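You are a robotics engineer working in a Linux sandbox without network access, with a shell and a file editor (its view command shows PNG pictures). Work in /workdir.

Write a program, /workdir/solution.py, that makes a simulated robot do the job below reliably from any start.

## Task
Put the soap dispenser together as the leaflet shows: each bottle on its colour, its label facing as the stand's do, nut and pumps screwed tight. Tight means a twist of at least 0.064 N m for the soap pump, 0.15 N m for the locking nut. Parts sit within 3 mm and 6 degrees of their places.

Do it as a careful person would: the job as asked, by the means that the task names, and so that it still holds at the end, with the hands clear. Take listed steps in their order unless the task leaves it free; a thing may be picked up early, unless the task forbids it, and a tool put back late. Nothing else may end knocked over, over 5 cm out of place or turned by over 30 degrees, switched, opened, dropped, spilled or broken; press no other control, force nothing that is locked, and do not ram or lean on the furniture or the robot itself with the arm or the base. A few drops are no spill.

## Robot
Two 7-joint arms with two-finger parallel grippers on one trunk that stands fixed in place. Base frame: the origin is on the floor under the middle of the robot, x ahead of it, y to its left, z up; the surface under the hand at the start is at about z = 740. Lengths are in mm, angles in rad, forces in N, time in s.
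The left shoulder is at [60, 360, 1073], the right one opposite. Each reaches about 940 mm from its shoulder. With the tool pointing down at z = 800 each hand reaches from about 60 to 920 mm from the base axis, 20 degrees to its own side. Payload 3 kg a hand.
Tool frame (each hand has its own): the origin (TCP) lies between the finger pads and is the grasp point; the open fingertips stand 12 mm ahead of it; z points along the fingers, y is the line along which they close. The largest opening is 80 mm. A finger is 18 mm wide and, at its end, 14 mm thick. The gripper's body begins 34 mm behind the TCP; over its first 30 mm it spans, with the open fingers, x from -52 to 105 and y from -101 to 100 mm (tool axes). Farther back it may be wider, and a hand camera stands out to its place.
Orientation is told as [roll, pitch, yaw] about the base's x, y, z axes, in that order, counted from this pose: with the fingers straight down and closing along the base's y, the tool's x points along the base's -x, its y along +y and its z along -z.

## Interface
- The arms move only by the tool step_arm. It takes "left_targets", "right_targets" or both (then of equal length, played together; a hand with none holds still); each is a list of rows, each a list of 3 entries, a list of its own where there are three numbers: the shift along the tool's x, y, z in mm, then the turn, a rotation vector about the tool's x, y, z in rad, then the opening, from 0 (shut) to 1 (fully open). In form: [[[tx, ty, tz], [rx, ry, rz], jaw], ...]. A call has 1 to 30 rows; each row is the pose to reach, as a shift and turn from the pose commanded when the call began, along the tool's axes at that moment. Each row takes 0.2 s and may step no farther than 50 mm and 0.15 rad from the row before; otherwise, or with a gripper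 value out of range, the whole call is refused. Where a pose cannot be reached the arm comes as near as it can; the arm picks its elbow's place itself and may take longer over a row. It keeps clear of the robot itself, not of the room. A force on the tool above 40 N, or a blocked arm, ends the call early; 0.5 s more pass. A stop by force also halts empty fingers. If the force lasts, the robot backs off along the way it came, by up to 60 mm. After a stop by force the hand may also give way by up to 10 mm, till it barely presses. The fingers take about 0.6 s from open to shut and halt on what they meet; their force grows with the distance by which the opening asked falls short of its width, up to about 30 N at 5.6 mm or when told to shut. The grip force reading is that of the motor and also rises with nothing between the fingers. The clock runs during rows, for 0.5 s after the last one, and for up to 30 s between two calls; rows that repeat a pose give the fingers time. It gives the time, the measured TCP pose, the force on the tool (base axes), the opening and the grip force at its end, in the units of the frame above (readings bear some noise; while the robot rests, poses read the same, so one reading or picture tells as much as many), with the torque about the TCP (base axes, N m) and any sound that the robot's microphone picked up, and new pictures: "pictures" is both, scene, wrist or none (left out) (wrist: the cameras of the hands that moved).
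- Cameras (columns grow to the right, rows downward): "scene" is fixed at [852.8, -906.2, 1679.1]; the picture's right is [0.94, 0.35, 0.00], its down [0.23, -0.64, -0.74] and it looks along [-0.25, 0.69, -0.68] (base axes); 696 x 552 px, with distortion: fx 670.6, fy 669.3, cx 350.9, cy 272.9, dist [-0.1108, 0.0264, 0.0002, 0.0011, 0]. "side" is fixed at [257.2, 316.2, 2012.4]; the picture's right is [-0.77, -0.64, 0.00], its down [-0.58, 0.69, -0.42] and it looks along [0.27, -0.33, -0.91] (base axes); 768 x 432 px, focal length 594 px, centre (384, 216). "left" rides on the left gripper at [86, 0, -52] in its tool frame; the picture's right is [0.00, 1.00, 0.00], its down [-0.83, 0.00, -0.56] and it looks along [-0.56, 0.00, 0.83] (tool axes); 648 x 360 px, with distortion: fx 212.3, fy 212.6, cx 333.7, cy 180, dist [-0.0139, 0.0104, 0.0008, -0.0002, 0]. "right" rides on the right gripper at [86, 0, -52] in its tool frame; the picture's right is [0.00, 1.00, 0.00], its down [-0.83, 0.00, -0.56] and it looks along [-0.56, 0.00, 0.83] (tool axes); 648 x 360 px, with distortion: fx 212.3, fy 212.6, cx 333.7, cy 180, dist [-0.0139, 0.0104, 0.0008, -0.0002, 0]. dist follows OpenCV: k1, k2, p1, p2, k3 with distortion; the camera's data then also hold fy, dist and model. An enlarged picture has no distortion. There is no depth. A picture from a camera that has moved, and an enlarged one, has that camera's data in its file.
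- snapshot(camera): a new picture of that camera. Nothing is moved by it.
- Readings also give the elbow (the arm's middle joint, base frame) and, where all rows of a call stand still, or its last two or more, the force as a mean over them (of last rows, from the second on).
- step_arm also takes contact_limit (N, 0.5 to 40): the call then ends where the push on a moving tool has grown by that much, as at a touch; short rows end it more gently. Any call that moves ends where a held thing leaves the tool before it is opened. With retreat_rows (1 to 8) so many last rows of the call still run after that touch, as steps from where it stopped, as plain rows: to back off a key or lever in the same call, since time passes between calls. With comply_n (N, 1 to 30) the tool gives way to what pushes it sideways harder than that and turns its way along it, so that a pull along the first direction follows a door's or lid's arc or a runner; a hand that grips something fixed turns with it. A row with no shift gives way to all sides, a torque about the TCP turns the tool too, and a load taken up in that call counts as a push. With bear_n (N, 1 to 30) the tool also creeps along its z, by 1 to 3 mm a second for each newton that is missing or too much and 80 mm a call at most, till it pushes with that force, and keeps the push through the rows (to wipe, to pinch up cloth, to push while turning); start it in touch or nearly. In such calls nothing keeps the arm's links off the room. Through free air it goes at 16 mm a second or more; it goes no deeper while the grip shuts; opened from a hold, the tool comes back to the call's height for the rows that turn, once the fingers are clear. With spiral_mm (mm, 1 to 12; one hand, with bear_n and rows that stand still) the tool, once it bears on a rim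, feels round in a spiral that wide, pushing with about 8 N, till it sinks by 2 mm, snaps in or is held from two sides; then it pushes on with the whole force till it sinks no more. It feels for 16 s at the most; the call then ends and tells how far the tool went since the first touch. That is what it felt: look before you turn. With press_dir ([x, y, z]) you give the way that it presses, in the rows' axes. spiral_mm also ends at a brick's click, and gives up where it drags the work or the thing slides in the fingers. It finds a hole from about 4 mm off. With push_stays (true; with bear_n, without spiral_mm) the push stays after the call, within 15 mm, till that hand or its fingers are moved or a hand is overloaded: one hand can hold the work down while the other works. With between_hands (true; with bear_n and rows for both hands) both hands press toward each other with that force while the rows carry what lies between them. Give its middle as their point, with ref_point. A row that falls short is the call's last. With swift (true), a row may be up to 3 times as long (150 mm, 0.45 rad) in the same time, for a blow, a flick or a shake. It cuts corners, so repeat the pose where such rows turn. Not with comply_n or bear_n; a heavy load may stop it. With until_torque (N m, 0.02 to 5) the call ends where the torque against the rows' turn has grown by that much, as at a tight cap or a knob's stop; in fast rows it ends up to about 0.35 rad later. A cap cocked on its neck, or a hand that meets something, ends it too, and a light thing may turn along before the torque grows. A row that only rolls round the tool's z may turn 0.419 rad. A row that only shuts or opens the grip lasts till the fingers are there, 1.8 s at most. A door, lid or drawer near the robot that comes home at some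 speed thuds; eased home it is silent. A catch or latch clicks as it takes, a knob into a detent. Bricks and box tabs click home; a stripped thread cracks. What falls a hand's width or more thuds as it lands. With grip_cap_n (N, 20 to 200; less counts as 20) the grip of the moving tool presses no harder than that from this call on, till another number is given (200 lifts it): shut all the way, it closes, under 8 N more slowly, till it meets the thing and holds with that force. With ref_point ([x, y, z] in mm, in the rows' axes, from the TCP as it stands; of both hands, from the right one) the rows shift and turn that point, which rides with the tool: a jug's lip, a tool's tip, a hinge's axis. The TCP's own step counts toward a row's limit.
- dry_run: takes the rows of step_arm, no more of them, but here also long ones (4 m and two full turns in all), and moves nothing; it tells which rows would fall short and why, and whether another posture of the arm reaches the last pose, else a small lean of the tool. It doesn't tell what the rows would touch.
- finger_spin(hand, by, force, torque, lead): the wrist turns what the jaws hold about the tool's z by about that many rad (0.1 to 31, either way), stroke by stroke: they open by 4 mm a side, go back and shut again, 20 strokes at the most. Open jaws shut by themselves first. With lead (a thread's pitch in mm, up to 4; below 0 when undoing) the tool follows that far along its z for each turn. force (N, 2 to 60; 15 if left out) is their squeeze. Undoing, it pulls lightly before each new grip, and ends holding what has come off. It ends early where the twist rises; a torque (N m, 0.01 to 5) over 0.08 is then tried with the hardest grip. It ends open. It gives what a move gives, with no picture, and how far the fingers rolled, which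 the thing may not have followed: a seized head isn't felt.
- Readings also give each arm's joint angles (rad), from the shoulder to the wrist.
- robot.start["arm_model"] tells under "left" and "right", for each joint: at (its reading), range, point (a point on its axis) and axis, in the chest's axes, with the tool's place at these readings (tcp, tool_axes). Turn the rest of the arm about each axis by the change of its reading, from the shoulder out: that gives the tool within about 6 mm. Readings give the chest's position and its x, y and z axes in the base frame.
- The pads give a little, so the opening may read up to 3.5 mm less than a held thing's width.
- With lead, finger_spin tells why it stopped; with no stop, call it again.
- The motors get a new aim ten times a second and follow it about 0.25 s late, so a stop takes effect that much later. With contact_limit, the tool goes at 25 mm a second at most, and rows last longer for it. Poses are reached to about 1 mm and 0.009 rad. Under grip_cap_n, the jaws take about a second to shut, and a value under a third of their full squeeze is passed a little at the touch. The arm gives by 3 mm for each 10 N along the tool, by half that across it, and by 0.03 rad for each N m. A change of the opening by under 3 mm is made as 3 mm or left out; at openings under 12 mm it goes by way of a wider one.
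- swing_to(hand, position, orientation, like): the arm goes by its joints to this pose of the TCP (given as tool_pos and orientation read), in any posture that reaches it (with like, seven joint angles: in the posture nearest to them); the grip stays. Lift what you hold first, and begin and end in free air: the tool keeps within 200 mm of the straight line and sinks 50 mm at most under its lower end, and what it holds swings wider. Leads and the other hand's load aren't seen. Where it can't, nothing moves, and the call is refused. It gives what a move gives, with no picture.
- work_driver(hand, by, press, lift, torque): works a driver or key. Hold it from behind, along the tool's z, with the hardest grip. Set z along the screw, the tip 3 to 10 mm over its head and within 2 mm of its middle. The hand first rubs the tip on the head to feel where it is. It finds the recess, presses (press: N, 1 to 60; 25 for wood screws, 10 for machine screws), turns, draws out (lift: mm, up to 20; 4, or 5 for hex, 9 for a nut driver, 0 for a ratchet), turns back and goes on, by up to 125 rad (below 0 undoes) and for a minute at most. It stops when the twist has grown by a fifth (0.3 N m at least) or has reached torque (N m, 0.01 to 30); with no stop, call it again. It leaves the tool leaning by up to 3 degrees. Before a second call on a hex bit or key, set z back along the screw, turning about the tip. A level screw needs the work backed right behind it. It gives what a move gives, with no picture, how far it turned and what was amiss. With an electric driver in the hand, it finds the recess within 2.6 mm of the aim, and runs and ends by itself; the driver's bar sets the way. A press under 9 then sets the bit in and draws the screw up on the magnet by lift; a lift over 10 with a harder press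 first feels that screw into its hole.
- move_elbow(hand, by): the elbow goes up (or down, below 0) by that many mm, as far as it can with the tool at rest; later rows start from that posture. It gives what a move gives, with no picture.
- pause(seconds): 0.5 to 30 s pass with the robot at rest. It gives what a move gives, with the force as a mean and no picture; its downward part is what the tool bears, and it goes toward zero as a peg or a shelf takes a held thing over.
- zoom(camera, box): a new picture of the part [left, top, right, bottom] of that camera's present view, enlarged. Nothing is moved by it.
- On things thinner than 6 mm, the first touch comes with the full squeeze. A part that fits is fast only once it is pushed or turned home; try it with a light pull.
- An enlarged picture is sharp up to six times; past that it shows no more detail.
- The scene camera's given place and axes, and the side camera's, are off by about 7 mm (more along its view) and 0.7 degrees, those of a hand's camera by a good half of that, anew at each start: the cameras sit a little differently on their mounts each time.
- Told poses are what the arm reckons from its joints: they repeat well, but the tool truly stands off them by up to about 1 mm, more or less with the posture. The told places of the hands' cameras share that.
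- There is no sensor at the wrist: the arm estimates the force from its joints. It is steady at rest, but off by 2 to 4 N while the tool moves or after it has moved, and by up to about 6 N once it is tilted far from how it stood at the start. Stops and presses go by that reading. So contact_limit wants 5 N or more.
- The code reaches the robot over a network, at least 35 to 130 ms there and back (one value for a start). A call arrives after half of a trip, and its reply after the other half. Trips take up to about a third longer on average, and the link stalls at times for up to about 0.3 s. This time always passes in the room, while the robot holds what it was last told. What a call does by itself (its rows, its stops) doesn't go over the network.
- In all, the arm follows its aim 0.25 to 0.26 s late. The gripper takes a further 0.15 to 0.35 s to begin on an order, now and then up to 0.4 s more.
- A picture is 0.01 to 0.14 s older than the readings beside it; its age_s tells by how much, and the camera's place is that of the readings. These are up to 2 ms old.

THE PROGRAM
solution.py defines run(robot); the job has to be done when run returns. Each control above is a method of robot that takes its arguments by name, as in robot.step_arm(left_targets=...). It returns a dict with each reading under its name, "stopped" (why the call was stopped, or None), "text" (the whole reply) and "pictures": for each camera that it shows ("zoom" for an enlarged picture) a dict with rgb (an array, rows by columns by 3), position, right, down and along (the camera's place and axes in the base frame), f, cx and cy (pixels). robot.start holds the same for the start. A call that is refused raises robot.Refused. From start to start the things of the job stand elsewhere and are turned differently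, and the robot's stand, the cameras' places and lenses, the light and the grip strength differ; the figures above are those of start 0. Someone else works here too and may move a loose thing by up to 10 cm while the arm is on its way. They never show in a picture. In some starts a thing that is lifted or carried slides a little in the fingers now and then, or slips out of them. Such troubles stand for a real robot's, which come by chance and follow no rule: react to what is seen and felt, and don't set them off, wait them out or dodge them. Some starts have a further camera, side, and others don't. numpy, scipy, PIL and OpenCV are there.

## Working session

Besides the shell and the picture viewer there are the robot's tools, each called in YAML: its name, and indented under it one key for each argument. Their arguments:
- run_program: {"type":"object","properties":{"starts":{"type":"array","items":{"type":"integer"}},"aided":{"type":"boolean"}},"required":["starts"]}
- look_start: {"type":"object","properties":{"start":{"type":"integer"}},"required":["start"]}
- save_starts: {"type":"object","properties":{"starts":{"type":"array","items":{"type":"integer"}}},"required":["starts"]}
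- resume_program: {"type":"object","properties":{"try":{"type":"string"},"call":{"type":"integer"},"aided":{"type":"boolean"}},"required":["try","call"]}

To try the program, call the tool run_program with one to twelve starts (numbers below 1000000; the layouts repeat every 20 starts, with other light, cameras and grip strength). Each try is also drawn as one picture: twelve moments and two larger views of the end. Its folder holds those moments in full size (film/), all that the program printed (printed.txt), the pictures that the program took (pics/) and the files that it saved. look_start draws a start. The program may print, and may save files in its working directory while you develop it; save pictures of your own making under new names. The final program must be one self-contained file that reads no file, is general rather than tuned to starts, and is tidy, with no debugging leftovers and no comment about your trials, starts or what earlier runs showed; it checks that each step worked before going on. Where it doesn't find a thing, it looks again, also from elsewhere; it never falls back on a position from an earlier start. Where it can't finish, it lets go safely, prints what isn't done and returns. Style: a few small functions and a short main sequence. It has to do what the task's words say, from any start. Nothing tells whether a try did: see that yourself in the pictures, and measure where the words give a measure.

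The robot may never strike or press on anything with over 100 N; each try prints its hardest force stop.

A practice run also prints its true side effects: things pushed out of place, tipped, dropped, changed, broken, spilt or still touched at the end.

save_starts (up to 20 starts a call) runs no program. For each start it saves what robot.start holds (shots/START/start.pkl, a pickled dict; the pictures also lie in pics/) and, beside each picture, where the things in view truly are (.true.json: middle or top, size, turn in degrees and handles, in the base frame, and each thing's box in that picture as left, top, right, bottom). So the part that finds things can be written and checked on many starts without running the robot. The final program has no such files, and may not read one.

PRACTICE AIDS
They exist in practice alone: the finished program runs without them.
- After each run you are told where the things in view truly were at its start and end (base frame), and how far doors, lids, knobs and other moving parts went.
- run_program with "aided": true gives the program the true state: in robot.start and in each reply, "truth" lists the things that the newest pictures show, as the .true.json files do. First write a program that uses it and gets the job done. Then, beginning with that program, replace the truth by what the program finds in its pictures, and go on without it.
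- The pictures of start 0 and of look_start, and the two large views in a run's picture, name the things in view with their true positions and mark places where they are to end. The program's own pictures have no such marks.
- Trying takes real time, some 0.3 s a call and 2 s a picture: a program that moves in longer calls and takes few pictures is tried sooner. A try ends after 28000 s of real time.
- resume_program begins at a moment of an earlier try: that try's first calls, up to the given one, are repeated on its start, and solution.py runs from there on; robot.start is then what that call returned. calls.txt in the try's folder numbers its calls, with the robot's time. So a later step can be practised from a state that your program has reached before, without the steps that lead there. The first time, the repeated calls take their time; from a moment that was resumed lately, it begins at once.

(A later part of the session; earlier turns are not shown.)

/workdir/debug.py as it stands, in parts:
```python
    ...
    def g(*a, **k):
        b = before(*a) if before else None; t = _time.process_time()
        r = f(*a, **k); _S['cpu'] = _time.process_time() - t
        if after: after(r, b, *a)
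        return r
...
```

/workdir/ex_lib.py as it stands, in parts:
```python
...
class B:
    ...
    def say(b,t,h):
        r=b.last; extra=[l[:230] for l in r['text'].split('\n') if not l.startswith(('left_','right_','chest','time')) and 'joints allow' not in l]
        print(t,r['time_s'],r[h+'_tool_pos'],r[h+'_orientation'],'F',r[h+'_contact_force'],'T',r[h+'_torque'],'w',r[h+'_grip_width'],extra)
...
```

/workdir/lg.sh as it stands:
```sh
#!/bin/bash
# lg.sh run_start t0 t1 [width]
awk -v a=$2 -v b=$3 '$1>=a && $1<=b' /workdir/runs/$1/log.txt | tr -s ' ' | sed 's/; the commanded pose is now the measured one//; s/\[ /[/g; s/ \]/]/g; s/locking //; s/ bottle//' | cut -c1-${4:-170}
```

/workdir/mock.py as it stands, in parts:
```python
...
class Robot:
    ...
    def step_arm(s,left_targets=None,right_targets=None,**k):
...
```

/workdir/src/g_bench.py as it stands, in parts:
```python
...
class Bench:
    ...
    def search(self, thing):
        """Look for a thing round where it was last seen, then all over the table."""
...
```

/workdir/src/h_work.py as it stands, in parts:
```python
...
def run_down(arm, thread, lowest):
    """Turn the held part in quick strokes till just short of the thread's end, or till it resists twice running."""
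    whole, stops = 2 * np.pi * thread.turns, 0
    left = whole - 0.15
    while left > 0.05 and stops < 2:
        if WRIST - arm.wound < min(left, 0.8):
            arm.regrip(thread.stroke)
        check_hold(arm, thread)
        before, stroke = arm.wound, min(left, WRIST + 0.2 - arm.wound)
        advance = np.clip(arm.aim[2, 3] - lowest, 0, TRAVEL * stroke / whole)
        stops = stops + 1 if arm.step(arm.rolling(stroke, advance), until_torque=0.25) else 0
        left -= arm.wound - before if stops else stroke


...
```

```bash
cd /workdir && ./lg.sh 021_start24 250 430 230 | sed 's/step_ //; s/until_torque/UT/; s/stopped in row/STOP/; s/(right hand).*//; s/ e \[[^]]*\]//' | cut -c1-150 | awk '/ r 1 /{n++; if(n%6) next} {print}' | head -90
```

```text
250 . 208 r swing 0 [656.2 -160.6 954.4] F [-1. -0.4 -0.5] Tz -0.04 w 23.5 g27 j7 -2.0
250 inhand nut v 102 share 0.51 0.51 [-0.7 -0.1 0.2 0.2 0.7 -0.1] kept [655.1 -157.7 943.] tilt2 yaw-16 TRUE [655.0, -157.0, 944.0] y-92 t1
250 refit tool_at_goal stand v [103] share 0.62 [656.2 -40.8 763.8] tilt0 yaw-0 d[0.8 -5.1 -1.7] r[-1.7 0.1 0.] TRUE [655.0, -40.0, 813.0] y-90 t0
252 . 211 r 2 [656.3 -162.3 936.6] F [-0.6 -1. 0.3] Tz 0.06 w 23.5 g28 j7 -2.0
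252 inhand nut v 104 share 0.53 0.53 [-0.5 0.1 -0. 0.1 0.2 -0.1] kept [655.2 -159.7 925.1] tilt0 yaw-15 TRUE [655.0, -159.0, 926.0] y-92 t1
252 refit tool_at_goal stand v [105] share 0.62 [656. -40.7 762.7] tilt0 yaw-0 d[-0.2 0.1 -1.1] r[-0. 0. -0.] TRUE [655.0, -40.0, 813.0] y-90 t0
257 . 215 r 14 contact_limit [656.7 -161.7 890.2] F [-1.5 -1. 0.4] Tz -0.06 w 23.5 g28 j7 -2.0 STOP 14 
260 . 217 r 4 [660.6 -170.5 918.1] F [-0.9 -1. -1.3] Tz -0.23 w 32.4 g0 j7 -2.0
261 refit withdraw nut v [106, 107] share 0.6 [655.4 -159.5 878.5] tilt0 yaw-16 d[-0.2 -0.4 -0.2] r[-0.2 -0.1 -0.8] TRUE [655.0, -158.0, 879.0] y-92 t
261 orient [655.4 -159.5 878.5] tilt0 yaw-16 sure 0.80
264 . 223 r swing 0 [654.8 -159.5 947.2] F [-0.7 -0.7 -0.7] Tz -0.02 w 38.4 g0 j7 -2.5
264 refit close_in nut v [108] share 0.62 [655.4 -158.4 878.5] tilt0 yaw-14 d[0.1 1.1 -0.] r[-0. -0. 1.9] TRUE [655.0, -158.0, 879.0] y-92 t0
266 . 225 r 2 [655.4 -158.6 930.8] F [-0.1 0.5 -0.3] Tz 0.09 w 38.4 g0 j7 -2.6
266 refit close_in nut v [108, 109] share 0.63 [655.4 -158.4 878.5] tilt0 yaw-12 d[0. 0.1 -0.] r[-0. -0. 2.2] TRUE [655.0, -158.0, 879.0] y-92 t0
266 . 227 r 1 [655.4 -158.4 931.3] F [-0.5 0.1 -0.3] Tz -0.05 w 38.4 g0 j7 -2.6
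269 . 228 r 10 contact_limit [655.7 -158.4 886.9] F [-0.7 -1.1 -0.4] Tz 0.0 w 38.4 g0 j7 -2.6
274 . 230 r 11 UT [655.1 -158.2 886.4] F [-2.5 0.1 1.1] Tz 0.02 w 23.8 g28 j7 1.5
279 . 231 r 14 [655.5 -158. 885.5] F [-1. -0.6 -1.1] Tz -0.11 w 23.8 g28 j7 -2.9
280 . 232 r 12 UT [655.4 -158.4 885.4] F [-0.5 -0.6 -0.4] Tz 0.1 w 23.8 g28 j7 -2.0 STOP 3 
283 . 233 r 10 UT [655.1 -157.8 884.8] F [-2.2 2.3 0.8] Tz 0.04 w 23.8 g28 j7 1.5
287 . 234 r 14 [655.6 -158.2 884.3] F [-1.1 0.7 -0.1] Tz 0.07 w 23.8 g28 j7 -2.8
290 . 235 r 12 UT [655.3 -157.5 883.7] F [-2.2 1.3 -0.8] Tz 0.07 w 23.8 g28 j7 1.4
294 . 236 r 14 [655.5 -158.1 884.5] F [-1. 1.4 -0.4] Tz -0.05 w 23.8 g28 j7 -2.9
300 . 237 r 12 UT [655.3 -157.9 883.8] F [-4.5 0.7 0.6] Tz -0.03 w 23.5 g28 j7 1.4
304 . 238 r 14 [655.6 -158.3 883.9] F [-1. 0.1 0.2] Tz 0.06 w 23.5 g28 j7 -2.9
307 . 239 r 12 UT [655.2 -158. 883.2] F [-1.5 -1. 2.6] Tz -0.09 w 23.5 g28 j7 1.4
312 . 240 r 14 [655.4 -158.2 882.7] F [-1.9 0.9 -0.4] Tz -0.04 w 23.5 g28 j7 -2.9
315 . 241 r 12 UT [655.2 -158. 881.8] F [-1. -0.2 -0.3] Tz -0.05 w 23.5 g28 j7 1.4
320 . 242 r 14 [655.7 -158.2 881.7] F [-2. 1. 0.5] Tz 0.03 w 23.5 g28 j7 -2.9
323 . 243 r 12 UT [655.5 -157.8 881.4] F [-3.8 -0.4 -0.8] Tz 0.02 w 23.5 g28 j7 1.4
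328 . 244 r 14 [655.9 -158.2 881.4] F [-0.6 -0.6 -0.3] Tz 0.02 w 23.5 g28 j7 -2.9
331 . 245 r 12 UT [655.2 -158.1 880.8] F [-1.6 1.1 -0.4] Tz -0.04 w 23.5 g28 j7 1.4
335 . 246 r 14 [655.3 -158.4 881.] F [-0.2 -0.8 -0.3] Tz 0.08 w 23.5 g28 j7 -2.9
339 . 251 r 1 [655.4 -158.4 880.9] F [0. 0.4 -0.5] Tz 0.24 w 23.5 g28 j7 -2.4
340 TIGHTEN False
345 . 257 r 1 [655.4 -158.5 881.] F [-0.7 -1.2 0.3] Tz 0.2 w 23.5 g28 j7 -2.2
349 . 263 r 1 [655.4 -158.6 881.] F [-2. 0.1 -0.3] Tz 0.13 w 24.2 g28 j7 -1.9
354 . 269 r 1 [655.3 -158.5 880.9] F [-0.8 -0.5 -0.3] Tz 0.21 w 23.3 g28 j7 -1.5
358 . 275 r 1 [655.2 -158.2 881.] F [0.3 -0.5 -0.6] Tz 0.02 w 24.2 g28 j7 -1.2
360 TIGHTEN False
363 . 279 r 8 UT [655.2 -158.6 880.6] F [-0.3 -1.5 -0.3] Tz -0.1 w 23.5 g28 j7 -0.7 STOP 2 
364 . 280 r 7 UT [655.1 -158.6 880.6] F [-1. -0.2 -0.8] Tz 0.05 w 24.0 g28 j7 -0.6 STOP 2 
366 . 283 r 1 [655.2 -158.5 880.7] F [0.3 -1.6 -1.3] Tz 0.19 w 24.2 g28 j7 -0.5
370 . 289 r 1 [655.2 -158.6 880.8] F [-0.2 -0.4 -0.1] Tz 0.11 w 23.5 g28 j7 -0.1
375 . 295 r 1 [655.1 -158.6 880.8] F [-0.6 -0.8 -0.2] Tz 0.08 w 24.2 g28 j7 0.2
380 . 301 r 1 [655.2 -158.6 880.9] F [-1.1 0. 0.5] Tz 0.09 w 23.5 g28 j7 0.5
382 TIGHTEN False
385 . 307 r 1 [655.1 -158.7 880.9] F [-1.6 -0.4 -0.1] Tz 0.11 w 38.4 g0 j7 0.7
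385 TIGHTEN False
386 MISHAP the nut doesn't get tight
390 . 311 r 3 [654.4 -158.7 926.1] F [-0.8 0.9 -0.6] Tz -0.03 w 32.4 g0 j7 0.7
397 . 314 r swing 0 [655.3 -158. 947.3] F [-0.2 -0.6 -1.2] Tz 0.06 w 38.4 g0 j7 -2.6
397 refit close_in nut v [110] share 0.45 [659.3 -159.5 878.3] tilt0 yaw-15 d[3.8 -1.2 -0.2] r[0. -0. -2.9] TRUE [655.0, -158.0, 873.0] y-100 t0
398 . 316 r 2 [658.9 -159.9 931.2] F [-0.7 0.7 -1.6] Tz 0.03 w 38.4 g0 j7 -2.6
398 refit close_in nut v [110, 111] share 0.53 [657.3 -159.1 874.5] tilt2 yaw-18 d[-2. 0.4 -3.7] r[-0.6 -2.3 -2.6] TRUE [655.0, -158.0, 873.0] y-100 t
399 . 318 r 1 [657.4 -158.9 931.5] F [-0.3 -0.1 -2.1] Tz 0.11 w 38.4 g0 j7 -2.5
402 . 319 r 10 contact_limit [657.2 -158.8 882.3] F [-1.5 0. -1.6] Tz 0.15 w 38.4 g0 j7 -2.5
404 . 321 r 11 UT [656.9 -160.1 882.3] F [-1.6 -0.1 -0.9] Tz 0.24 w 23.8 g28 j7 -2.1 STOP 3 
407 . 322 r 10 UT [655.6 -161.4 882.1] F [-4.9 -2.3 0.8] Tz 0.23 w 23.8 g28 j7 1.5
412 . 323 r 14 [656.9 -158.6 881.9] F [-0.1 1.8 -0.9] Tz 0.11 w 23.5 g28 j7 -2.8
416 . 324 r 12 UT [656.1 -161.4 881.5] F [-5.8 -2.4 0.8] Tz 0.17 w 23.5 g28 j7 1.4
421 . 325 r 14 [657.2 -158.8 881.3] F [-1. 2. -0.3] Tz -0.06 w 23.5 g28 j7 -2.9
422 . 326 r 12 UT [656.8 -159. 881.4] F [-0.9 -0.3 0.6] Tz 0.04 w 24.0 g28 j7 -2.8 STOP 2 
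423 . 327 r 12 UT [656.9 -159.2 881.4] F [-0.1 0.7 -1.6] Tz 0.04 w 24.0 g28 j7 -2.7 STOP 2 
425 TIGHTEN True
427 . 330 r 4 [656.5 -159.4 911.7] F [-0.9 -0.8 -0.2] Tz -0.13 w 38.2 g0 j7 -2.6
428 refit withdraw nut v [112, 113] share 0.51 [655.7 -159.6 873.2] tilt0 yaw-17 d[-1.6 -0.5 0.] r[0.6 2.3 0.9] TRUE [655.0, -159.0, 873.0] y-103 t0
428 orient [655.7 -159.6 873.2] tilt0 yaw-17 sure 0.49
428 screwed nut True TRUE [655.0, -159.0, 873.0] y-103 t0
428 INSTALL nut True
428 plan pump fit 24 cpu 0.2 None
428 plan pump stage 41 cpu 0.6 left w30 tilt25>25 off[0. 0. 0. 0. 0. 0.] cost 5.9 to [414.8 -160. 755.] tilt90 yaw-81
```

```bash
cd /workdir && cat > tq.py <<'E'
import sys,re,glob
for d in sorted(glob.glob(f'runs/{sys.argv[1]}*')):
    o=d.split('start')[1]+':';on=False;last=''
    key=sys.argv[2] if len(sys.argv)>2 else 'nut'
    for l in open(d+'/log.txt'):
        if 'refit' in l and 'stand' not in l:
            m=re.search(r'TRUE.*, (\d+)\.0\] y(-?\d+)',l)
            on=key in l and m and int(m[1])>840
            if on and m[0][-14:]!=last: o+=f' [z{m[1]} y{m[2]}]';last=m[0][-14:]
        if on and ' . ' in l:
            m=re.search(r'step_ (\d+) .*Tz (\S+) w (\S+) g(\d+)',l)
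            if m and m[1]=='1': o+=(' ' if int(m[4])>5 else ' o')+str(round(float(m[2])*100))
            elif m and 'until' in l: o+=(' U' if 'stopped' in l else ' u')+str(round(float(m[2])*100))
        if on and 'TIGHTEN' in l: o+=' '+l.split()[2][0]
    print(o)
E
python3 tq.py 021; python3 tq.py 019
```

```text
20: [z879 y145] o-7 o4 -15 U5 u7 u-10 u-21 u-9 U14 u13 u-9 U-4 u-2 U4 u-9 -1 14 14 13 21 30 o8 F 7 30 14 16 21 3 16 7 11 0 -4 -10 4 26 o8 F -1 U0 U-10 17 12 -1 11 7 14 12 23 49 o26 T o-28 o-9 [z873 y135] o-8
21: [z879 y-134] o3 o24 15 U16 u2 U13 u-9 U14 u10 u10 u-3 U18 u5 U14 u7 u7 U3 10 27 25 24 -1 -8 -5 3 4 -2 19 5 8 17 23 17 25 14 4 10 2 2 7 24 o7 F 8 14 19 29 30 18 9 14 13 19 9 4 13 18 28 32 o16 F 16 U28 u17 U-7 U13 26 25 19 20 19 19 17 14 8 1 0 2 5 9 20 17 21 23 31 o13 F 15 22 28 30 22 26 18 17 14 8 15 14 18 12 18 16 18 5 5 12 10 11 17 17 o2 F 4 -2 o2 o3 o8 [z873 y-139] o19 5 U16 u4 U27 u17 U16 U9 12 22 13 18 14 6 4 11 8 16 34 o11 T o10 o0 [z873 y-147] o0
23: [z879 y-30] o3 o-8 -3 u-6 U3 u7 u4 u-7 u-6 u-6 u10 u3 -9 -9 0 0 8 5 4 10 22 o-3 T o-12 o-6 [z873 y-35] o-6
24: [z879 y-92] o-7 o-5 1 u2 U10 u4 u7 u-3 u-9 u-5 u2 u-4 -7 -3 -14 8 24 o7 F 18 21 23 9 20 20 12 20 15 13 13 14 15 14 13 8 21 15 28 29 18 16 2 11 o3 F 7 U-10 U5 24 22 19 14 10 17 14 14 11 12 21 23 24 22 8 16 15 11 16 4 9 1 9 o-13 F -13 24 o11 F 10 18 o14 o-3 o-3 [z873 y-100] o11 20 U24 u23 u17 U4 U4 32 o8 T o0 o4 [z873 y-103] o-9
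25: [z879 y-126] o19 o5 7 u6 u22 u16 u18 u4 u14 u18 u13 7 20 26 28 46 o8 T o23 o21 [z873 y-136] o20
28: [z879 y75] o-2 o-6 5 u0 u-6 u-1 u6 u0 u5 u6 U-10 U-8 23 o-5 T o2 o8 [z873 y64] o9
20: [z879 y175] F T [z873 y165] T [z873 y162] T [z873 y163] T [z873 y164] [z872 y167] [z872 y164] [z873 y170] [z873 y171] [z873 y170] [z872 y177]
21: [z879 y-161] F F F T [z873 y-168]
22: [z879 y173] T [z873 y165] [z873 y163] [z872 y86] [z872 y77]
23: [z879 y20] [z879 y24] [z879 y22] [z879 y21] [z879 y25] [z879 y9] [z877 y8] [z877 y8] [z879 y34] [z878 y25] [z877 y-13]
24: [z879 y-91] T [z873 y-97] T [z873 y-98] [z872 y-87] [z872 y-88] [z872 y-94] [z872 y-95]
25: [z879 y-127] T [z873 y-135] [z872 y-135] [z873 y-135] [z940 y-139]
27:
28: [z879 y16] F T [z873 y5] [z873 y3] [z872 y5] [z872 y6] [z872 y6] [z872 y-10] [z872 y-13] [z873 y-9] [z872 y-14] [z872 y-4]
```

```bash
cd /workdir; ls runs/021_start24 runs/012_start9 runs/010_start9; cat runs/021_start24/printed.txt | head
```

```text
runs/010_start9:
calls.txt
film
film.png
pics
printed.txt
solution.py

runs/012_start9:
calls.txt
film
film.png
pics
printed.txt
solution.py

runs/021_start24:
V.pkl
calls.txt
film
film.png
log.txt
pics
printed.txt
solution.py
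The dispenser is assembled.
t 805.5 calls 584 mishaps 2
```

```bash
cd /workdir && for r in 007 008; do echo == $r; sed -n '/^def run/,$p' runs/${r}_start18/solution.py | head -30 | cut -c1-200; head -40 runs/${r}_start18/printed.txt | cut -c1-170; done; ./lg.sh 021_start24 340 360 230 | grep -o "w [0-9.]*" | tr -d 'w\n'
```

```text
== 007
def run(robot):
    b=B(robot); h='left'; b.jaw[h]=0
    for i in range(14):
        b.last=robot.finger_spin(hand=h,by=3.0,force=15,torque=0.25,lead=1.0); b.say('spin',h); b.truth('nut',h)
        if i==0: print({k:v for k,v in b.last.items() if not k.startswith(('left_','right_','text','truth','chest'))})
        if 'twist' in b.last['text'] or b.last['stopped']: break
    print({k:v for k,v in b.last.items() if not k.startswith(('left_','right_','text','truth','chest'))})
spin 101.3 [654.7, -58.4, 883.1] [0.0, -0.005, -2.482] F [-0.5, 2.7, -2.1] T [-0.25, 0.02, 0.01] w 36.5 ['fingers rolled: 3.002', 'strokes: 3']
    [([655.0, -58.0, 879.0], -11.0, 0)]
{'stopped': None, 'time_s': 101.3, 'fingers rolled': 3.002, 'strokes': 3, 'pictures': {}}
spin 118.2 [654.9, -58.3, 883.1] [-0.003, -0.007, 2.894] F [1.2, 3.9, -0.7] T [-0.39, -0.01, 0.15] w 38.1 ['fingers rolled: 3.002', 'strokes: 3']
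    [([655.0, -58.0, 878.0], 177.0, 0)]
spin 142.7 [655.0, -58.2, 882.2] [-0.005, -0.007, 3.03] F [0.2, 1.8, -2.0] T [-0.18, -0.06, 0.1] w 38.1 ['fingers rolled: 3.002', 'strokes: 3']
    [([655.0, -58.0, 878.0], 6.0, 0)]
spin 159.9 [654.6, -58.0, 881.8] [-0.001, -0.007, 2.121] F [-0.7, 2.3, 0.4] T [-0.31, -0.08, 0.11] w 37.5 ['fingers rolled: 3.002', 'strokes: 2']
    [([655.0, -58.0, 877.0], -166.0, 0)]
spin 183.7 [654.4, -58.1, 881.3] [-0.008, -0.007, 2.26] F [-0.2, 2.0, -1.6] T [-0.27, -0.18, -0.05] w 37.5 ['fingers rolled: 3.002', 'strokes: 3']
    [([655.0, -58.0, 877.0], 26.0, 0)]
spin 208.3 [654.7, -58.7, 880.3] [-0.011, -0.002, 2.396] F [-0.5, 2.2, -0.7] T [-0.21, -0.12, 0.06] w 37.3 ['fingers rolled: 3.002', 'strokes: 3']
    [([655.0, -58.0, 876.0], -142.0, 0)]
spin 232.8 [654.5, -58.5, 880.6] [-0.01, 0.005, 2.529] F [0.4, 1.8, -0.5] T [-0.11, -0.1, 0.04] w 38.3 ['fingers rolled: 3.002', 'strokes: 3']
    [([655.0, -58.0, 876.0], 47.0, 0)]
spin 256.6 [654.7, -58.6, 880.1] [-0.003, 0.005, 2.663] F [1.7, 1.9, -1.1] T [-0.25, 0.13, -0.07] w 38.3 ['fingers rolled: 3.002', 'strokes: 3']
    [([655.0, -58.0, 875.0], -124.0, 0)]
spin 280.9 [654.3, -58.2, 879.6] [-0.002, 0.012, 2.801] F [1.1, 3.7, -0.9] T [-0.46, 0.01, 0.06] w 38.3 ['fingers rolled: 3.002', 'strokes: 3']
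    [([655.0, -58.0, 875.0], 65.0, 0)]
spin 304.8 [654.5, -58.3, 879.1] [0.002, 0.015, 2.929] F [-0.4, 2.1, -0.6] T [-0.18, -0.09, -0.07] w 38.6 ['fingers rolled: 3.002', 'strokes: 3']
    [([654.0, -58.0, 874.0], -106.0, 0)]
spin 329.2 [654.2, -58.3, 878.4] [0.008, 0.021, 3.061] F [1.3, 2.6, -1.1] T [-0.32, 0.04, 0.03] w 38.6 ['fingers rolled: 3.002', 'strokes: 3']
    [([655.0, -58.0, 874.0], 84.0, 0)]
spin 346.2 [653.7, -57.8, 878.3] [-0.003, 0.024, 2.152] F [0.8, 3.1, -0.1] T [-0.47, 0.0, 0.0] w 38.9 ['fingers rolled: 3.002', 'strokes: 2']
    [([655.0, -58.0, 873.0], -87.0, 0)]
spin 371.4 [653.7, -58.0, 877.7] [0.021, 0.016, 2.958] F [-0.3, 1.3, -0.7] T [-0.21, -0.1, 0.06] w 37.3 ['fingers rolled: 1.501', 'strokes: 3', 'stopped: the twist at the
    [([654.0, -58.0, 873.0], 149.0, 0)]
{'stopped': 'the twist at the wrist rose to the torque asked for', 'time_s': 371.4, 'fingers rolled': 1.501, 'strokes': 3, 'pictures': {}}
== 008
def run(robot):
    b=B(robot); h='left'; b.jaw[h]=.5
    b.go(h,[654.5,-58,879],Rrpy([0,0,-2])); b.go(h,[654.5,-58,878],Rrpy([0,0,0])); b.say('open',h)
    for i in range(3):
        b.last=robot.step_arm(left_targets=[[[0,0,0],[0,0,.05],.5]]*3); b.say('free',h)
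    b.go(h,jaw=0,grip_cap_n=200); b.say('shut',h)
    for i in range(14):
        b.last=robot.step_arm(left_targets=[[[0,0,0],[0,0,.04 if i<8 else .15],0]]*3); b.say('turn',h)
        if i%2: b.truth('nut',h)
    for i in range(10):
        b.last=robot.step_arm(left_targets=[[[0,0,0],[0,0,-.04 if i<5 else -.15],0]]*3); b.say('back',h)
        if i%2: b.truth('nut',h)
open 378.1 [654.8, -57.3, 878.3] [-0.003, 0.001, 0.002] F [1.8, 1.5, -0.4] T [-0.26, 0.17, -0.03] w 40.2 []
free 379.3 [654.6, -57.6, 878.2] [-0.004, 0.002, -0.049] F [1.5, 1.6, -1.3] T [-0.3, 0.19, -0.02] w 40.2 []
free 380.5 [654.5, -57.8, 878.2] [-0.004, 0.001, -0.105] F [1.7, 2.3, -2.1] T [-0.29, 0.21, 0.06] w 40.2 []
free 381.8 [654.5, -57.7, 878.3] [-0.003, 0.002, -0.152] F [1.6, 2.5, -1.9] T [-0.35, 0.13, -0.05] w 40.2 []
shut 383.0 [654.5, -58.3, 878.1] [-0.003, 0.002, -0.152] F [1.8, 0.6, -1.9] T [-0.35, 0.29, -0.07] w 23.0 []
turn 384.3 [654.5, -58.3, 878.2] [-0.003, 0.0, -0.175] F [4.3, -0.6, -1.9] T [-0.33, 0.22, 0.35] w 22.7 []
turn 385.5 [654.5, -58.3, 878.2] [-0.004, 0.0, -0.215] F [2.1, -1.3, -1.5] T [-0.34, 0.0, 0.36] w 22.7 []
    [([654.0, -58.0, 873.0], 146.0, 0)]
turn 386.9 [654.5, -58.3, 878.2] [-0.004, 0.0, -0.256] F [2.8, -1.6, -2.1] T [-0.16, 0.05, 0.56] w 22.7 []
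turn 388.1 [654.5, -58.3, 878.2] [-0.004, 0.0, -0.293] F [1.5, -3.1, -1.5] T [-0.14, 0.0, 0.52] w 22.7 []
    [([654.0, -58.0, 873.0], 143.0, 0)]
turn 389.5 [654.5, -58.3, 878.2] [-0.004, -0.004, -0.333] F [3.0, -1.7, -1.2] T [-0.17, 0.01, 0.53] w 23.0 []
turn 390.7 [654.5, -58.3, 878.1] [-0.004, -0.003, -0.373] F [3.1, -2.9, -1.2] T [-0.31, 0.01, 0.42] w 23.2 []
    [([654.0, -58.0, 873.0], 142.0, 0)]
turn 392.1 [654.2, -58.2, 878.1] [-0.002, 0.0, -0.417] F [2.3, -3.1, -0.9] T [-0.03, 0.02, 0.28] w 23.5 []
turn 393.3 [654.4, -58.3, 878.0] [-0.002, 0.002, -0.456] F [0.1, -1.3, -1.4] T [-0.49, 0.13, 0.39] w 23.5 []
    [([654.0, -58.0, 873.0], 141.0, 0)]
turn 394.7 [654.2, -58.3, 877.9] [0.0, 0.003, -0.616] F [-0.4, 0.1, -2.3] T [-0.41, -0.04, 0.17] w 24.0 []
turn 395.9 [654.1, -58.3, 877.9] [0.0, 0.005, -0.768] F [-0.5, -0.4, -0.8] T [-0.21, 0.03, 0.13] w 24.0 []
    [([654.0, -58.0, 873.0], 141.0, 0)]
turn 397.2 [654.0, -58.2, 877.9] [0.0, -0.004, -0.918] F [0.0, 0.3, -0.9] T [-0.25, 0.07, 0.05] w 23.5 []
turn 398.5 [654.0, -58.1, 878.1] [-0.002, 0.0, -1.066] F [0.1, 0.0, -1.9] T [-0.38, -0.05, 0.17] w 23.0 []
    [([654.0, -58.0, 873.0], 141.0, 0)]
turn 399.8 [653.7, -57.9, 877.8] [-0.002, 0.002, -1.208] F [-1.8, -0.3, -2.4] T [-0.24, -0.13, 0.39] w 23.5 []
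turn 401.1 [653.6, -57.6, 878.0] [-0.002, 0.004, -1.363] F [-0.3, -0.3, -2.1] T [-0.36, 0.02, 0.35] w 24.0 []
    [([654.0, -58.0, 873.0], 141.0, 0)]
back 402.4 [653.6, -57.6, 878.0] [-0.001, 0.0, -1.336] F [-2.4, 3.3, -2.4] T [-0.23, 0.06, -0.09] w 24.0 []
back 403.6 [653.6, -57.7, 878.0] [-0.002, 0.002, -1.292] F [-2.6, 3.3, -1.9] T [-0.25, -0.11, -0.01] w 23.8 []
    [([654.0, -58.0, 873.0], 141.0, 0)]
back 405.0 [653.6, -57.7, 878.0] [-0.002, 0.003, -1.255] F [-2.7, 3.9, -2.6] T [-0.16, -0.06, -0.02] w 23.8 []
back 407.0 [653.6, -57.8, 878.0] [0.0, -0.001, -1.213] F [0.6, 0.6, -2.0] T [-0.15, 0.0, 0.07] w 23.5 []
    [([654.0, -58.0, 873.0], 141.0, 0)]
back 408.3 [653.5, -57.6, 878.0] [-0.002, -0.001, -1.178] F [-1.8, -0.2, -1.6] T [-0.13, -0.09, -0.06] w 23.2 []
back 409.6 [653.6, -57.8, 878.1] [-0.002, 0.003, -1.031] F [-1.0, 5.0, -0.5] T [-0.39, 0.01, -0.48] w 23.0 []
    [([654.0, -58.0, 873.0], 142.0, 0)]
back 410.9 [653.5, -57.8, 878.1] [-0.001, 0.003, -0.883] F [-2.6, -0.1, -0.9] T [-0.29, -0.03, -0.31] w 23.0 []
back 412.1 [653.5, -57.8, 878.2] [-0.002, 0.002, -0.721] F [-2.5, -0.2, -0.8] T [0.03, -0.03, -0.05] w 23.0 []
    [([654.0, -58.0, 873.0], 159.0, 0)]
back 413.5 [653.5, -57.9, 878.2] [-0.002, 0.003, -0.574] F [-2.7, 1.2, -0.1] T [-0.22, 0.04, 0.14] w 23.0 []
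back 414.7 [653.5, -58.0, 878.2] [-0.002, 0.004, -0.417] F [-2.1, 0.2, 1.0] T [-0.19, 0.03, -0.11] w 22.7 []
 38.4 23.5 23.3 23.3 23.5 23.5 23.8 24.0 24.0 24.2 24.2 24.2 24.0 24.0 23.8 23.5 23.5 23.3 23.5 23.5 23.8 24.0 24.2 24.2 24.2 38.4
```

```bash
cd /workdir && python3 tq.py 021 pump; sed -n 244,249p runs/021_start24/calls.txt | cut -c1-150; for s in 20 21 23 24 25 28; do grep -o "w 2[34]\.[0-9] g[0-9]*" runs/021_start$s/log.txt | sort | uniq -c | sort -rn | head -4 | tr -s ' \n' ' '; echo; done; cat ex_lib.py
```

```text
20: [z856 y-90] o15 o7 11 16 4 2 u9 u15 u4 u0 12 16 5 9 17 16 18 15 17 29 o10 T o-9 o3 [z850 y-102] o-9 [z856 y-60] o-1 o-14 17 0 -7 u4 u-10 u-18 u-12 -9 10 o3 F 4 6 17 20 35 o-11 T o7 o21 [z850 y-113] o23 [z856 y-96] o-27 o-4 11 -8 -4 -3 u-7 u-6 u6 u7 0 -3 -2 12 16 o0 T o6 o11 [z850 y-115]
21: [z856 y-67] o-22 o18 32 -13 22 u-2 u3 U16 U7 6 8 3 9 19 16 9 5 10 10 3 6 4 -1 12 16 8 18 o2 T o7 o10 [z850 y-104] o0 [z856 y153] o7 o19 21 -11 13 u7 u24 u5 u17 7 5 14 18 23 31 o-7 T o-2 o0 [z850 y-116] o-2 [z856 y-96] o1 o9 -1 -12 -2 1 u11 u5 u9 u9 12 9 10 20 30 o9 T o-10 o-9 [z850 y-113]
23: [z856 y122] o-16 o-2 -6 -7 -6 u2 u-3 u6 u25 11 23 11 8 25 14 10 14 9 9 7 28 o4 T o-11 o9 [z850 y-105] o-6 [z856 y155] o-23 o3 9 -2 22 u7 u7 u4 u3 5 14 15 14 30 o6 T o-6 o0 [z850 y-112] o0 [z856 y-75] o-25 o-2 0 -5 6 u2 u6 u9 u-4 -7 -3 4 14 o-3 T o5 o8 [z850 y-109]
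24: [z856 y151] o-13 o-14 -18 -8 -4 u-12 u-19 u-27 u-10 -14 7 o-4 F -4 0 11 7 7 9 7 -5 -4 -6 -8 -5 5 7 28 o-16 T o-20 o-5 [z850 y-110] o6 [z856 y-67] o-15 o14 -3 -9 2 u-11 u6 u-2 u5 13 2 -9 7 17 o2 T o-9 o-19 [z850 y-103] o-20 [z856 y-115] o-37 o2 1 -13 -25 -18 u-3 u-9 u-19 u-6 11 6 1 9 12 22 o-3 T o-10 o-3 [z850 y-114]
25: [z856 y-86] o33 o12 16 4 6 u6 u16 u10 u11 22 21 26 26 39 o12 T o1 o-2 [z850 y-114] o-2 [z856 y150] o12 o11 14 17 6 u8 u8 u8 u10 11 12 11 9 21 42 o6 T o4 o-3 [z850 y-113] o-2 [z856 y-123] o36 o15 2 -11 5 2 u8 u8 u3 u0 9 7 5 8 33 o10 T o8 o6 [z850 y-113]
28: [z856 y56] o-8 o12 10 -3 4 u6 u-2 u2 u-2 u3 3 5 -6 10 15 o-1 T o4 o-1 [z850 y-101] o-2 [z856 y-88] o-10 o0 13 -11 13 u-14 u-3 u-14 u6 12 11 1 12 11 -5 10 7 9 31 o13 T o-6 o-14 [z850 y-106] o-14 [z856 y150] o-30 o2 24 -8 8 u1 u1 u3 u14 u8 -4 18 o6 F 7 10 14 27 o-8 T o1 o2 [z850 y-111]
244 327.8 s step_arm
245 330.8 s step_arm
246 335.4 s step_arm
247 336.1 s step_arm
248 336.9 s step_arm
249 337.7 s step_arm
 22 w 24.4 g28 16 w 23.8 g28 10 w 24.1 g28 9 w 23.4 g28 
 54 w 24.3 g20 42 w 23.9 g20 38 w 23.6 g20 3 w 23.2 g20 
 18 w 23.4 g33 11 w 23.7 g33 2 w 23.4 g34 1 w 23.9 g33 
 39 w 23.5 g28 16 w 24.2 g28 14 w 24.0 g28 13 w 23.8 g28 
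 11 w 23.3 g39 10 w 23.7 g39 6 w 24.1 g39 2 w 23.3 g38 
 11 w 23.4 g39 7 w 23.8 g39 7 w 23.0 g39 6 w 24.2 g39 
import numpy as np, cv2, pickle, time
from scipy.spatial.transform import Rotation as Rot
R0=np.diag([-1.,1,-1])
def Rrpy(o): return Rot.from_euler('xyz',o).as_matrix()@R0
def rpy(R): return Rot.from_matrix(R@R0.T).as_euler('xyz')
def proj(p,X):
    d=np.array(X,float)-p['position']; z=d@p['along']
    x,y=d@p['right']/z,d@p['down']/z
    k=p.get('dist',np.zeros(5)); r=x*x+y*y; s=1+k[0]*r+k[1]*r*r
    return p['cx']+p['f']*x*s,p['cy']+p['f']*y*s
class B:
    def __init__(s,robot):
        s.r=robot; s.last=robot.start; s.jaw={'left':1,'right':1}
    def pose(s,h): return np.array(s.last[h+'_tool_pos']),Rrpy(s.last[h+'_orientation'])
    def go(s,h,p=None,R=None,jaw=None,v=40,w=.14,hold=0,show=False,**kw):
        p0,Ra=s.pose(h)
        p=p0 if p is None else np.array(p,float); R=Ra if R is None else R
        if jaw is not None: s.jaw[h]=jaw
        d=Ra.T@(p-p0); rv=Rot.from_matrix(Ra.T@R).as_rotvec()
        n=int(max(1,np.ceil(np.linalg.norm(d)/v),np.ceil(np.linalg.norm(rv)/w)))
        m=min(n,30-hold)
        rows=[[(d*i/n).tolist(),(rv*i/n).tolist(),s.jaw[h]] for i in range(1,m+1)]
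        rows+=[rows[-1]]*hold
        s.last=s.r.step_arm(**{h+'_targets':rows},**kw)
        if show or "out of reach" in s.last['text']: print(s.brief(h))
        if m<n and not s.last['stopped']: return s.go(h,p,R,jaw,v,w,hold,show,**kw)
        return s.last
    def brief(s,h):
        o='left' if h=='right' else 'right'
        return ' | '.join(l for l in s.last['text'].split('\n') if not l.startswith((o,'chest',h+'_elbow')))
    def snap(s,h):
        s.pic=s.r.snapshot(camera=h)['pictures'][h]; return s.pic
    def zoom(s,cam,X,k):
        u,v=proj(s.pic,X); H,W=s.pic['rgb'].shape[:2]
        w,h=W/k,H/k
        l=np.clip(u-w/2,0,W-w); t=np.clip(v-h/2,0,H-h)
        return s.r.zoom(camera=cam,box=[int(l),int(t),int(l+w),int(t+h)])['pictures']['zoom']
    def aim(s,h,X,dist,az,el):
        "camera at dist from X, looking at azimuth az, el below the horizon"
        R=Rrpy([0,-(np.radians(55.9)-el),az])
        al=R@np.array([-.56,0,.83]); c=np.array(X)-al*dist
        s.go(h,c-R@np.array([86,0,-52.]),R); return s.snap(h)
    def say(b,t,h):
        r=b.last; extra=[l[:230] for l in r['text'].split('\n') if not l.startswith(('left_','right_','chest','time')) and 'joints allow' not in l]
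        print(t,r['time_s'],r[h+'_tool_pos'],r[h+'_orientation'],'F',r[h+'_contact_force'],'T',r[h+'_torque'],'w',r[h+'_grip_width'],extra)
    def yaw(b,h,p,a):
        b.last=b.r.swing_to(hand=h,position=list(p),orientation=[0,0,np.radians(a)],like=[.3,0,0,2.2,0,1,.3+np.radians(a)*(1 if h=='left' else -1)])
    def truth(b,name,cam='side'):
        print('   ',[(t['centre'],t['yaw'],t['tilt']) for t in b.r.snapshot(camera=cam)['truth'] if name in t['name']])
```

```bash
cd /workdir
./lg.sh 021_start21 835 875 230 | sed 's/step_ //; s/until_torque/UT/; s/stopped in row/STOP/; s/(left hand).*//; s/ e \[[^]]*\]//' | cut -c1-130 | head -16
```

```text
835 . 633 l 14 [655.1 -8.3 882.3] F [0.1 0. 0.1] Tz -0.05 w 23.9 g20 j7 1.3
836 . 634 l 12 UT [655.2 -8.4 882.2] F [-0.1 -0.8 -0.1] Tz 0.14 w 23.6 g20 j7 0.6 STOP 3 
840 . 635 l 10 UT [655. -8. 881.8] F [-0.7 0.3 0.7] Tz 0.07 w 23.6 g20 j7 -3.1
845 . 636 l 14 [655.3 -8.1 881.7] F [0. 0.1 1.1] Tz 0.0 w 23.6 g20 j7 1.3
849 . 637 l 12 UT [654.8 -7.8 881.] F [0.1 0.1 1.4] Tz 0.07 w 23.6 g20 j7 -3.0
853 . 638 l 14 [655.3 -8. 880.9] F [-0.9 -1. -1.5] Tz -0.02 w 23.6 g20 j7 1.3
854 . 639 l 2 UT [655.8 -8.3 880.9] F [-0.7 0.2 -0.4] Tz 0.03 w 23.9 g20 j7 0.7 STOP 2 
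856 . 640 l 1 UT [655.9 -8.3 880.9] F [-0.9 0. 0.7] Tz 0.1 w 23.9 g20 j7 0.7 STOP 1 
856 . 641 l 1 [655.9 -8.3 880.9] F [-0.5 -0.1 0.4] Tz 0.27 w 24.3 g20 j7 0.6
857 . 642 l 1 [655.9 -8.4 880.9] F [-0.6 -1. 0.7] Tz 0.25 w 24.3 g20 j7 0.6
858 . 643 l 1 [655.8 -8.4 880.9] F [-0.4 0.3 1.3] Tz 0.24 w 24.3 g20 j7 0.5
859 . 644 l 1 [655.9 -8.4 880.9] F [0.2 1. 0.5] Tz -0.01 w 24.3 g20 j7 0.5
859 . 645 l 1 [656. -8.5 880.9] F [-0.8 -1.8 -0.6] Tz -0.08 w 24.3 g20 j7 0.4
860 . 646 l 1 [655.9 -8.5 880.9] F [-0.3 -0.3 -0.1] Tz -0.05 w 24.3 g20 j7 0.4
861 . 647 l 1 [655.9 -8.6 881.] F [0.1 0.7 0.1] Tz 0.03 w 23.9 g20 j7 0.3
862 . 648 l 1 [656.1 -8.7 881.] F [-0.2 -0.6 0.7] Tz 0.04 w 23.6 g20 j7 0.3
```

```bash
cd /workdir && cat ex_lib.py - > solution.py <<'E'
def run(robot):
    h='left';b=B(robot)
    def yaw():
        t=[t for t in robot.snapshot(camera=h)['truth'] if 'nut' in t['name']];print('YAW',t and (t[0]['yaw'],t[0]['centre']))
    def st(rows,**k):
        r=robot.step_arm(left_targets=rows,**k);print(f"{r['left_torque'][2]*100:.0f}/{r['left_grip_width']}",end=' ');return r
    o=38/80;N=[0,0,0]
    st([[N,N,o]]);yaw()
    st([[[0,0,3.3],N,o]]);r=st([[N,N,0]],grip_cap_n=200);print(r['left_tool_pos'],r['left_finger_force'])
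    for i in range(22): st([[N,[0,0,.06],0]])
    st([[N,N,o]]);yaw()
    st([[N,N,0]]);st([[N,[0,0,.41*k],0] for k in (1,2,3)]);st([[N,N,o]]);yaw()
    for tq in (.2,.4):
        b.last=robot.finger_spin(hand=h,by=1.5,force=60,torque=tq,lead=1.0);b.say('spin',h);yaw()
E
```

```text
(no output)
```

resume_program:
  try: "021_start21"
  call: 638
  aided: true

```text
start 21: the program ran to its end; ended at 905 s after 36 calls; force stops 0; side effects: none; picture: runs/022_start21/film.png
truly, at the start (base frame, mm): yellow dispenser bottle middle [754.0, 143.0, 811.0], turned 128.0 degrees; blue dispenser bottle middle [696.0, 482.0, 761.0], turned -168.0 degrees; green dispenser bottle middle [875.0, 344.0, 763.0], turned -107.0 degrees; locking bar middle [535.0, 110.0, 758.0], turned -90.0 degrees; soap pump middle [762.0, -188.0, 764.0], turned -160.0 degrees; soap pump middle [617.0, -182.0, 764.0], turned -119.0 degrees; soap pump middle [400.0, -48.0, 753.0], turned 35.0 degrees; locking nut middle [482.0, -172.0, 759.0], turned -168.0 degrees; dispenser stand middle [655.0, 110.0, 813.0], turned -90.0 degrees; dispenser work board middle [625.0, 110.0, 784.0], turned -90.0 degrees; soap dispenser leaflet middle [895.0, 110.0, 873.0], turned -90.0 degrees
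truly, at the end (base frame, mm): yellow dispenser bottle middle [655.0, 172.0, 821.0], turned -90.0 degrees; blue dispenser bottle middle [655.0, 110.0, 821.0], turned -89.0 degrees; green dispenser bottle middle [655.0, 48.0, 821.0], turned -89.0 degrees; locking bar middle [655.0, 110.0, 857.0], turned -90.0 degrees; soap pump middle [762.0, -188.0, 764.0], turned -161.0 degrees; soap pump middle [617.0, -182.0, 764.0], turned -119.0 degrees; soap pump middle [400.0, -48.0, 753.0], turned 35.0 degrees; locking nut middle [655.0, -8.0, 873.0], turned -147.0 degrees; dispenser work board middle [625.0, 110.0, 784.0], turned -90.0 degrees; dispenser stand middle [655.0, 110.0, 813.0], turned -90.0 degrees; soap dispenser leaflet middle [895.0, 110.0, 873.0], turned -90.0 degrees
-3/37.6 YAW (-117.0, [655.0, -8.0, 873.0])
11/37.6 11/23.6 [655.4, -7.9, 877.8] 20.3
11/23.6 17/23.6 8/23.6 10/23.6 19/23.6 24/23.6 15/23.6 10/23.6 14/23.6 21/23.9 26/23.9 21/24.3 21/24.3 17/24.7 22/24.7 18/24.7 12/24.3 14/24.3 11/23.9 15/23.6 18/23.6 23/23.6 7/38.4 YAW (-139.0, [655.0, -8.0, 873.0])
4/23.6 2/24.7 1/37.6 YAW (-141.0, [655.0, -8.0, 873.0])
spin 892.0 [654.7, -8.9, 878.2] [0.0, -0.002, -2.03] F [-0.3, 0.0, -0.3] T [-0.17, 0.06, 0.26] w 38.0 ['fingers rolled: 0.035', 'strokes: 2', 'stopped: the twist at the wrist rose to the torque asked for']
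YAW (-139.0, [655.0, -8.0, 873.0])
spin 905.1 [654.5, -8.8, 878.2] [0.0, 0.0, -2.21] F [-0.8, -0.4, 0.5] T [0.09, -0.05, 0.09] w 36.5 ['fingers rolled: 0.035', 'strokes: 2', 'stopped: the twist at the wrist rose to the torque asked for']
YAW (-147.0, [655.0, -8.0, 873.0])
```

```bash
cd /workdir && cat ex_lib.py - > solution.py <<'E'
def run(robot):
    h='left';b=B(robot)
    def yaw():
        t=[t for t in robot.snapshot(camera=h)['truth'] if 'nut' in t['name']];print('YAW',t and (t[0]['yaw'],t[0]['centre']))
    def st(rows,**k):
        r=robot.step_arm(left_targets=rows,**k);print(f"{r['left_torque'][2]*100:.0f}/{r['left_grip_width']}/g{r['left_finger_force']:.0f}",end=' ');return r
    o=38/80;N=[0,0,0]
    for c in (20,60,150):
        st([[N,N,o]]);st([[N,N,0]],grip_cap_n=c)
    st([[N,N,0]],grip_cap_n=200);yaw()
    for tq in (.35,.35):
        b.last=robot.finger_spin(hand=h,by=3,force=30,torque=tq,lead=1.0);b.say('spin',h);yaw()
    st([[N,N,0]]);st([[N,N,o]]);st([[N,N,0]],grip_cap_n=200);yaw()
    for i in range(8): st([[N,[0,0,-.06],0]])
    st([[N,N,o]]);yaw()
E
```

```text
(no output)
```

resume_program:
  try: "021_start21"
  call: 638
  aided: true

```text
start 21: the program ran to its end; ended at 901 s after 26 calls; force stops 0; side effects: none; picture: runs/023_start21/film.png
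truly, at the start (base frame, mm): yellow dispenser bottle middle [754.0, 143.0, 811.0], turned 128.0 degrees; blue dispenser bottle middle [696.0, 482.0, 761.0], turned -168.0 degrees; green dispenser bottle middle [875.0, 344.0, 763.0], turned -107.0 degrees; locking bar middle [535.0, 110.0, 758.0], turned -90.0 degrees; soap pump middle [762.0, -188.0, 764.0], turned -160.0 degrees; soap pump middle [617.0, -182.0, 764.0], turned -119.0 degrees; soap pump middle [400.0, -48.0, 753.0], turned 35.0 degrees; locking nut middle [482.0, -172.0, 759.0], turned -168.0 degrees; dispenser stand middle [655.0, 110.0, 813.0], turned -90.0 degrees; dispenser work board middle [625.0, 110.0, 784.0], turned -90.0 degrees; soap dispenser leaflet middle [895.0, 110.0, 873.0], turned -90.0 degrees
truly, at the end (base frame, mm): yellow dispenser bottle middle [655.0, 172.0, 821.0], turned -90.0 degrees; blue dispenser bottle middle [655.0, 110.0, 821.0], turned -88.0 degrees; green dispenser bottle middle [655.0, 48.0, 821.0], turned -89.0 degrees; locking bar middle [655.0, 110.0, 857.0], turned -90.0 degrees; soap pump middle [762.0, -188.0, 764.0], turned -161.0 degrees; soap pump middle [617.0, -182.0, 764.0], turned -119.0 degrees; soap pump middle [400.0, -48.0, 753.0], turned 35.0 degrees; locking nut middle [655.0, -8.0, 873.0], turned -140.0 degrees; dispenser work board middle [625.0, 110.0, 784.0], turned -90.0 degrees; dispenser stand middle [655.0, 110.0, 813.0], turned -90.0 degrees; soap dispenser leaflet middle [895.0, 110.0, 873.0], turned -90.0 degrees
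-3/37.6/g0 -3/23.6/g20 -3/37.6/g0 -2/23.6/g20 -2/37.6/g0 -4/23.6/g20 -3/23.6/g20 YAW (-117.0, [655.0, -8.0, 873.0])
spin 880.6 [655.1, -8.8, 881.4] [0.0, -0.008, -1.141] F [0.7, -0.4, 0.1] T [-0.04, 0.13, 0.08] w 37.6 ['fingers rolled: 3.002', 'strokes: 3']
YAW (-140.0, [655.0, -8.0, 873.0])
spin 889.7 [654.8, -7.8, 881.3] [0.0, 0.009, 2.143] F [-0.2, -0.6, 0.8] T [0.01, -0.15, 0.09] w 37.2 ['fingers rolled: 3.002', 'strokes: 2']
YAW (-140.0, [655.0, -8.0, 873.0])
10/24.3/g20 8/38.4/g0 6/24.3/g20 YAW (-140.0, [655.0, -8.0, 873.0])
-12/24.3/g20 -9/24.3/g21 -9/24.3/g20 -2/24.3/g21 3/23.9/g20 -6/23.9/g20 3/23.6/g20 0/23.6/g20 10/38.4/g0 YAW (-140.0, [655.0, -8.0, 873.0])
```

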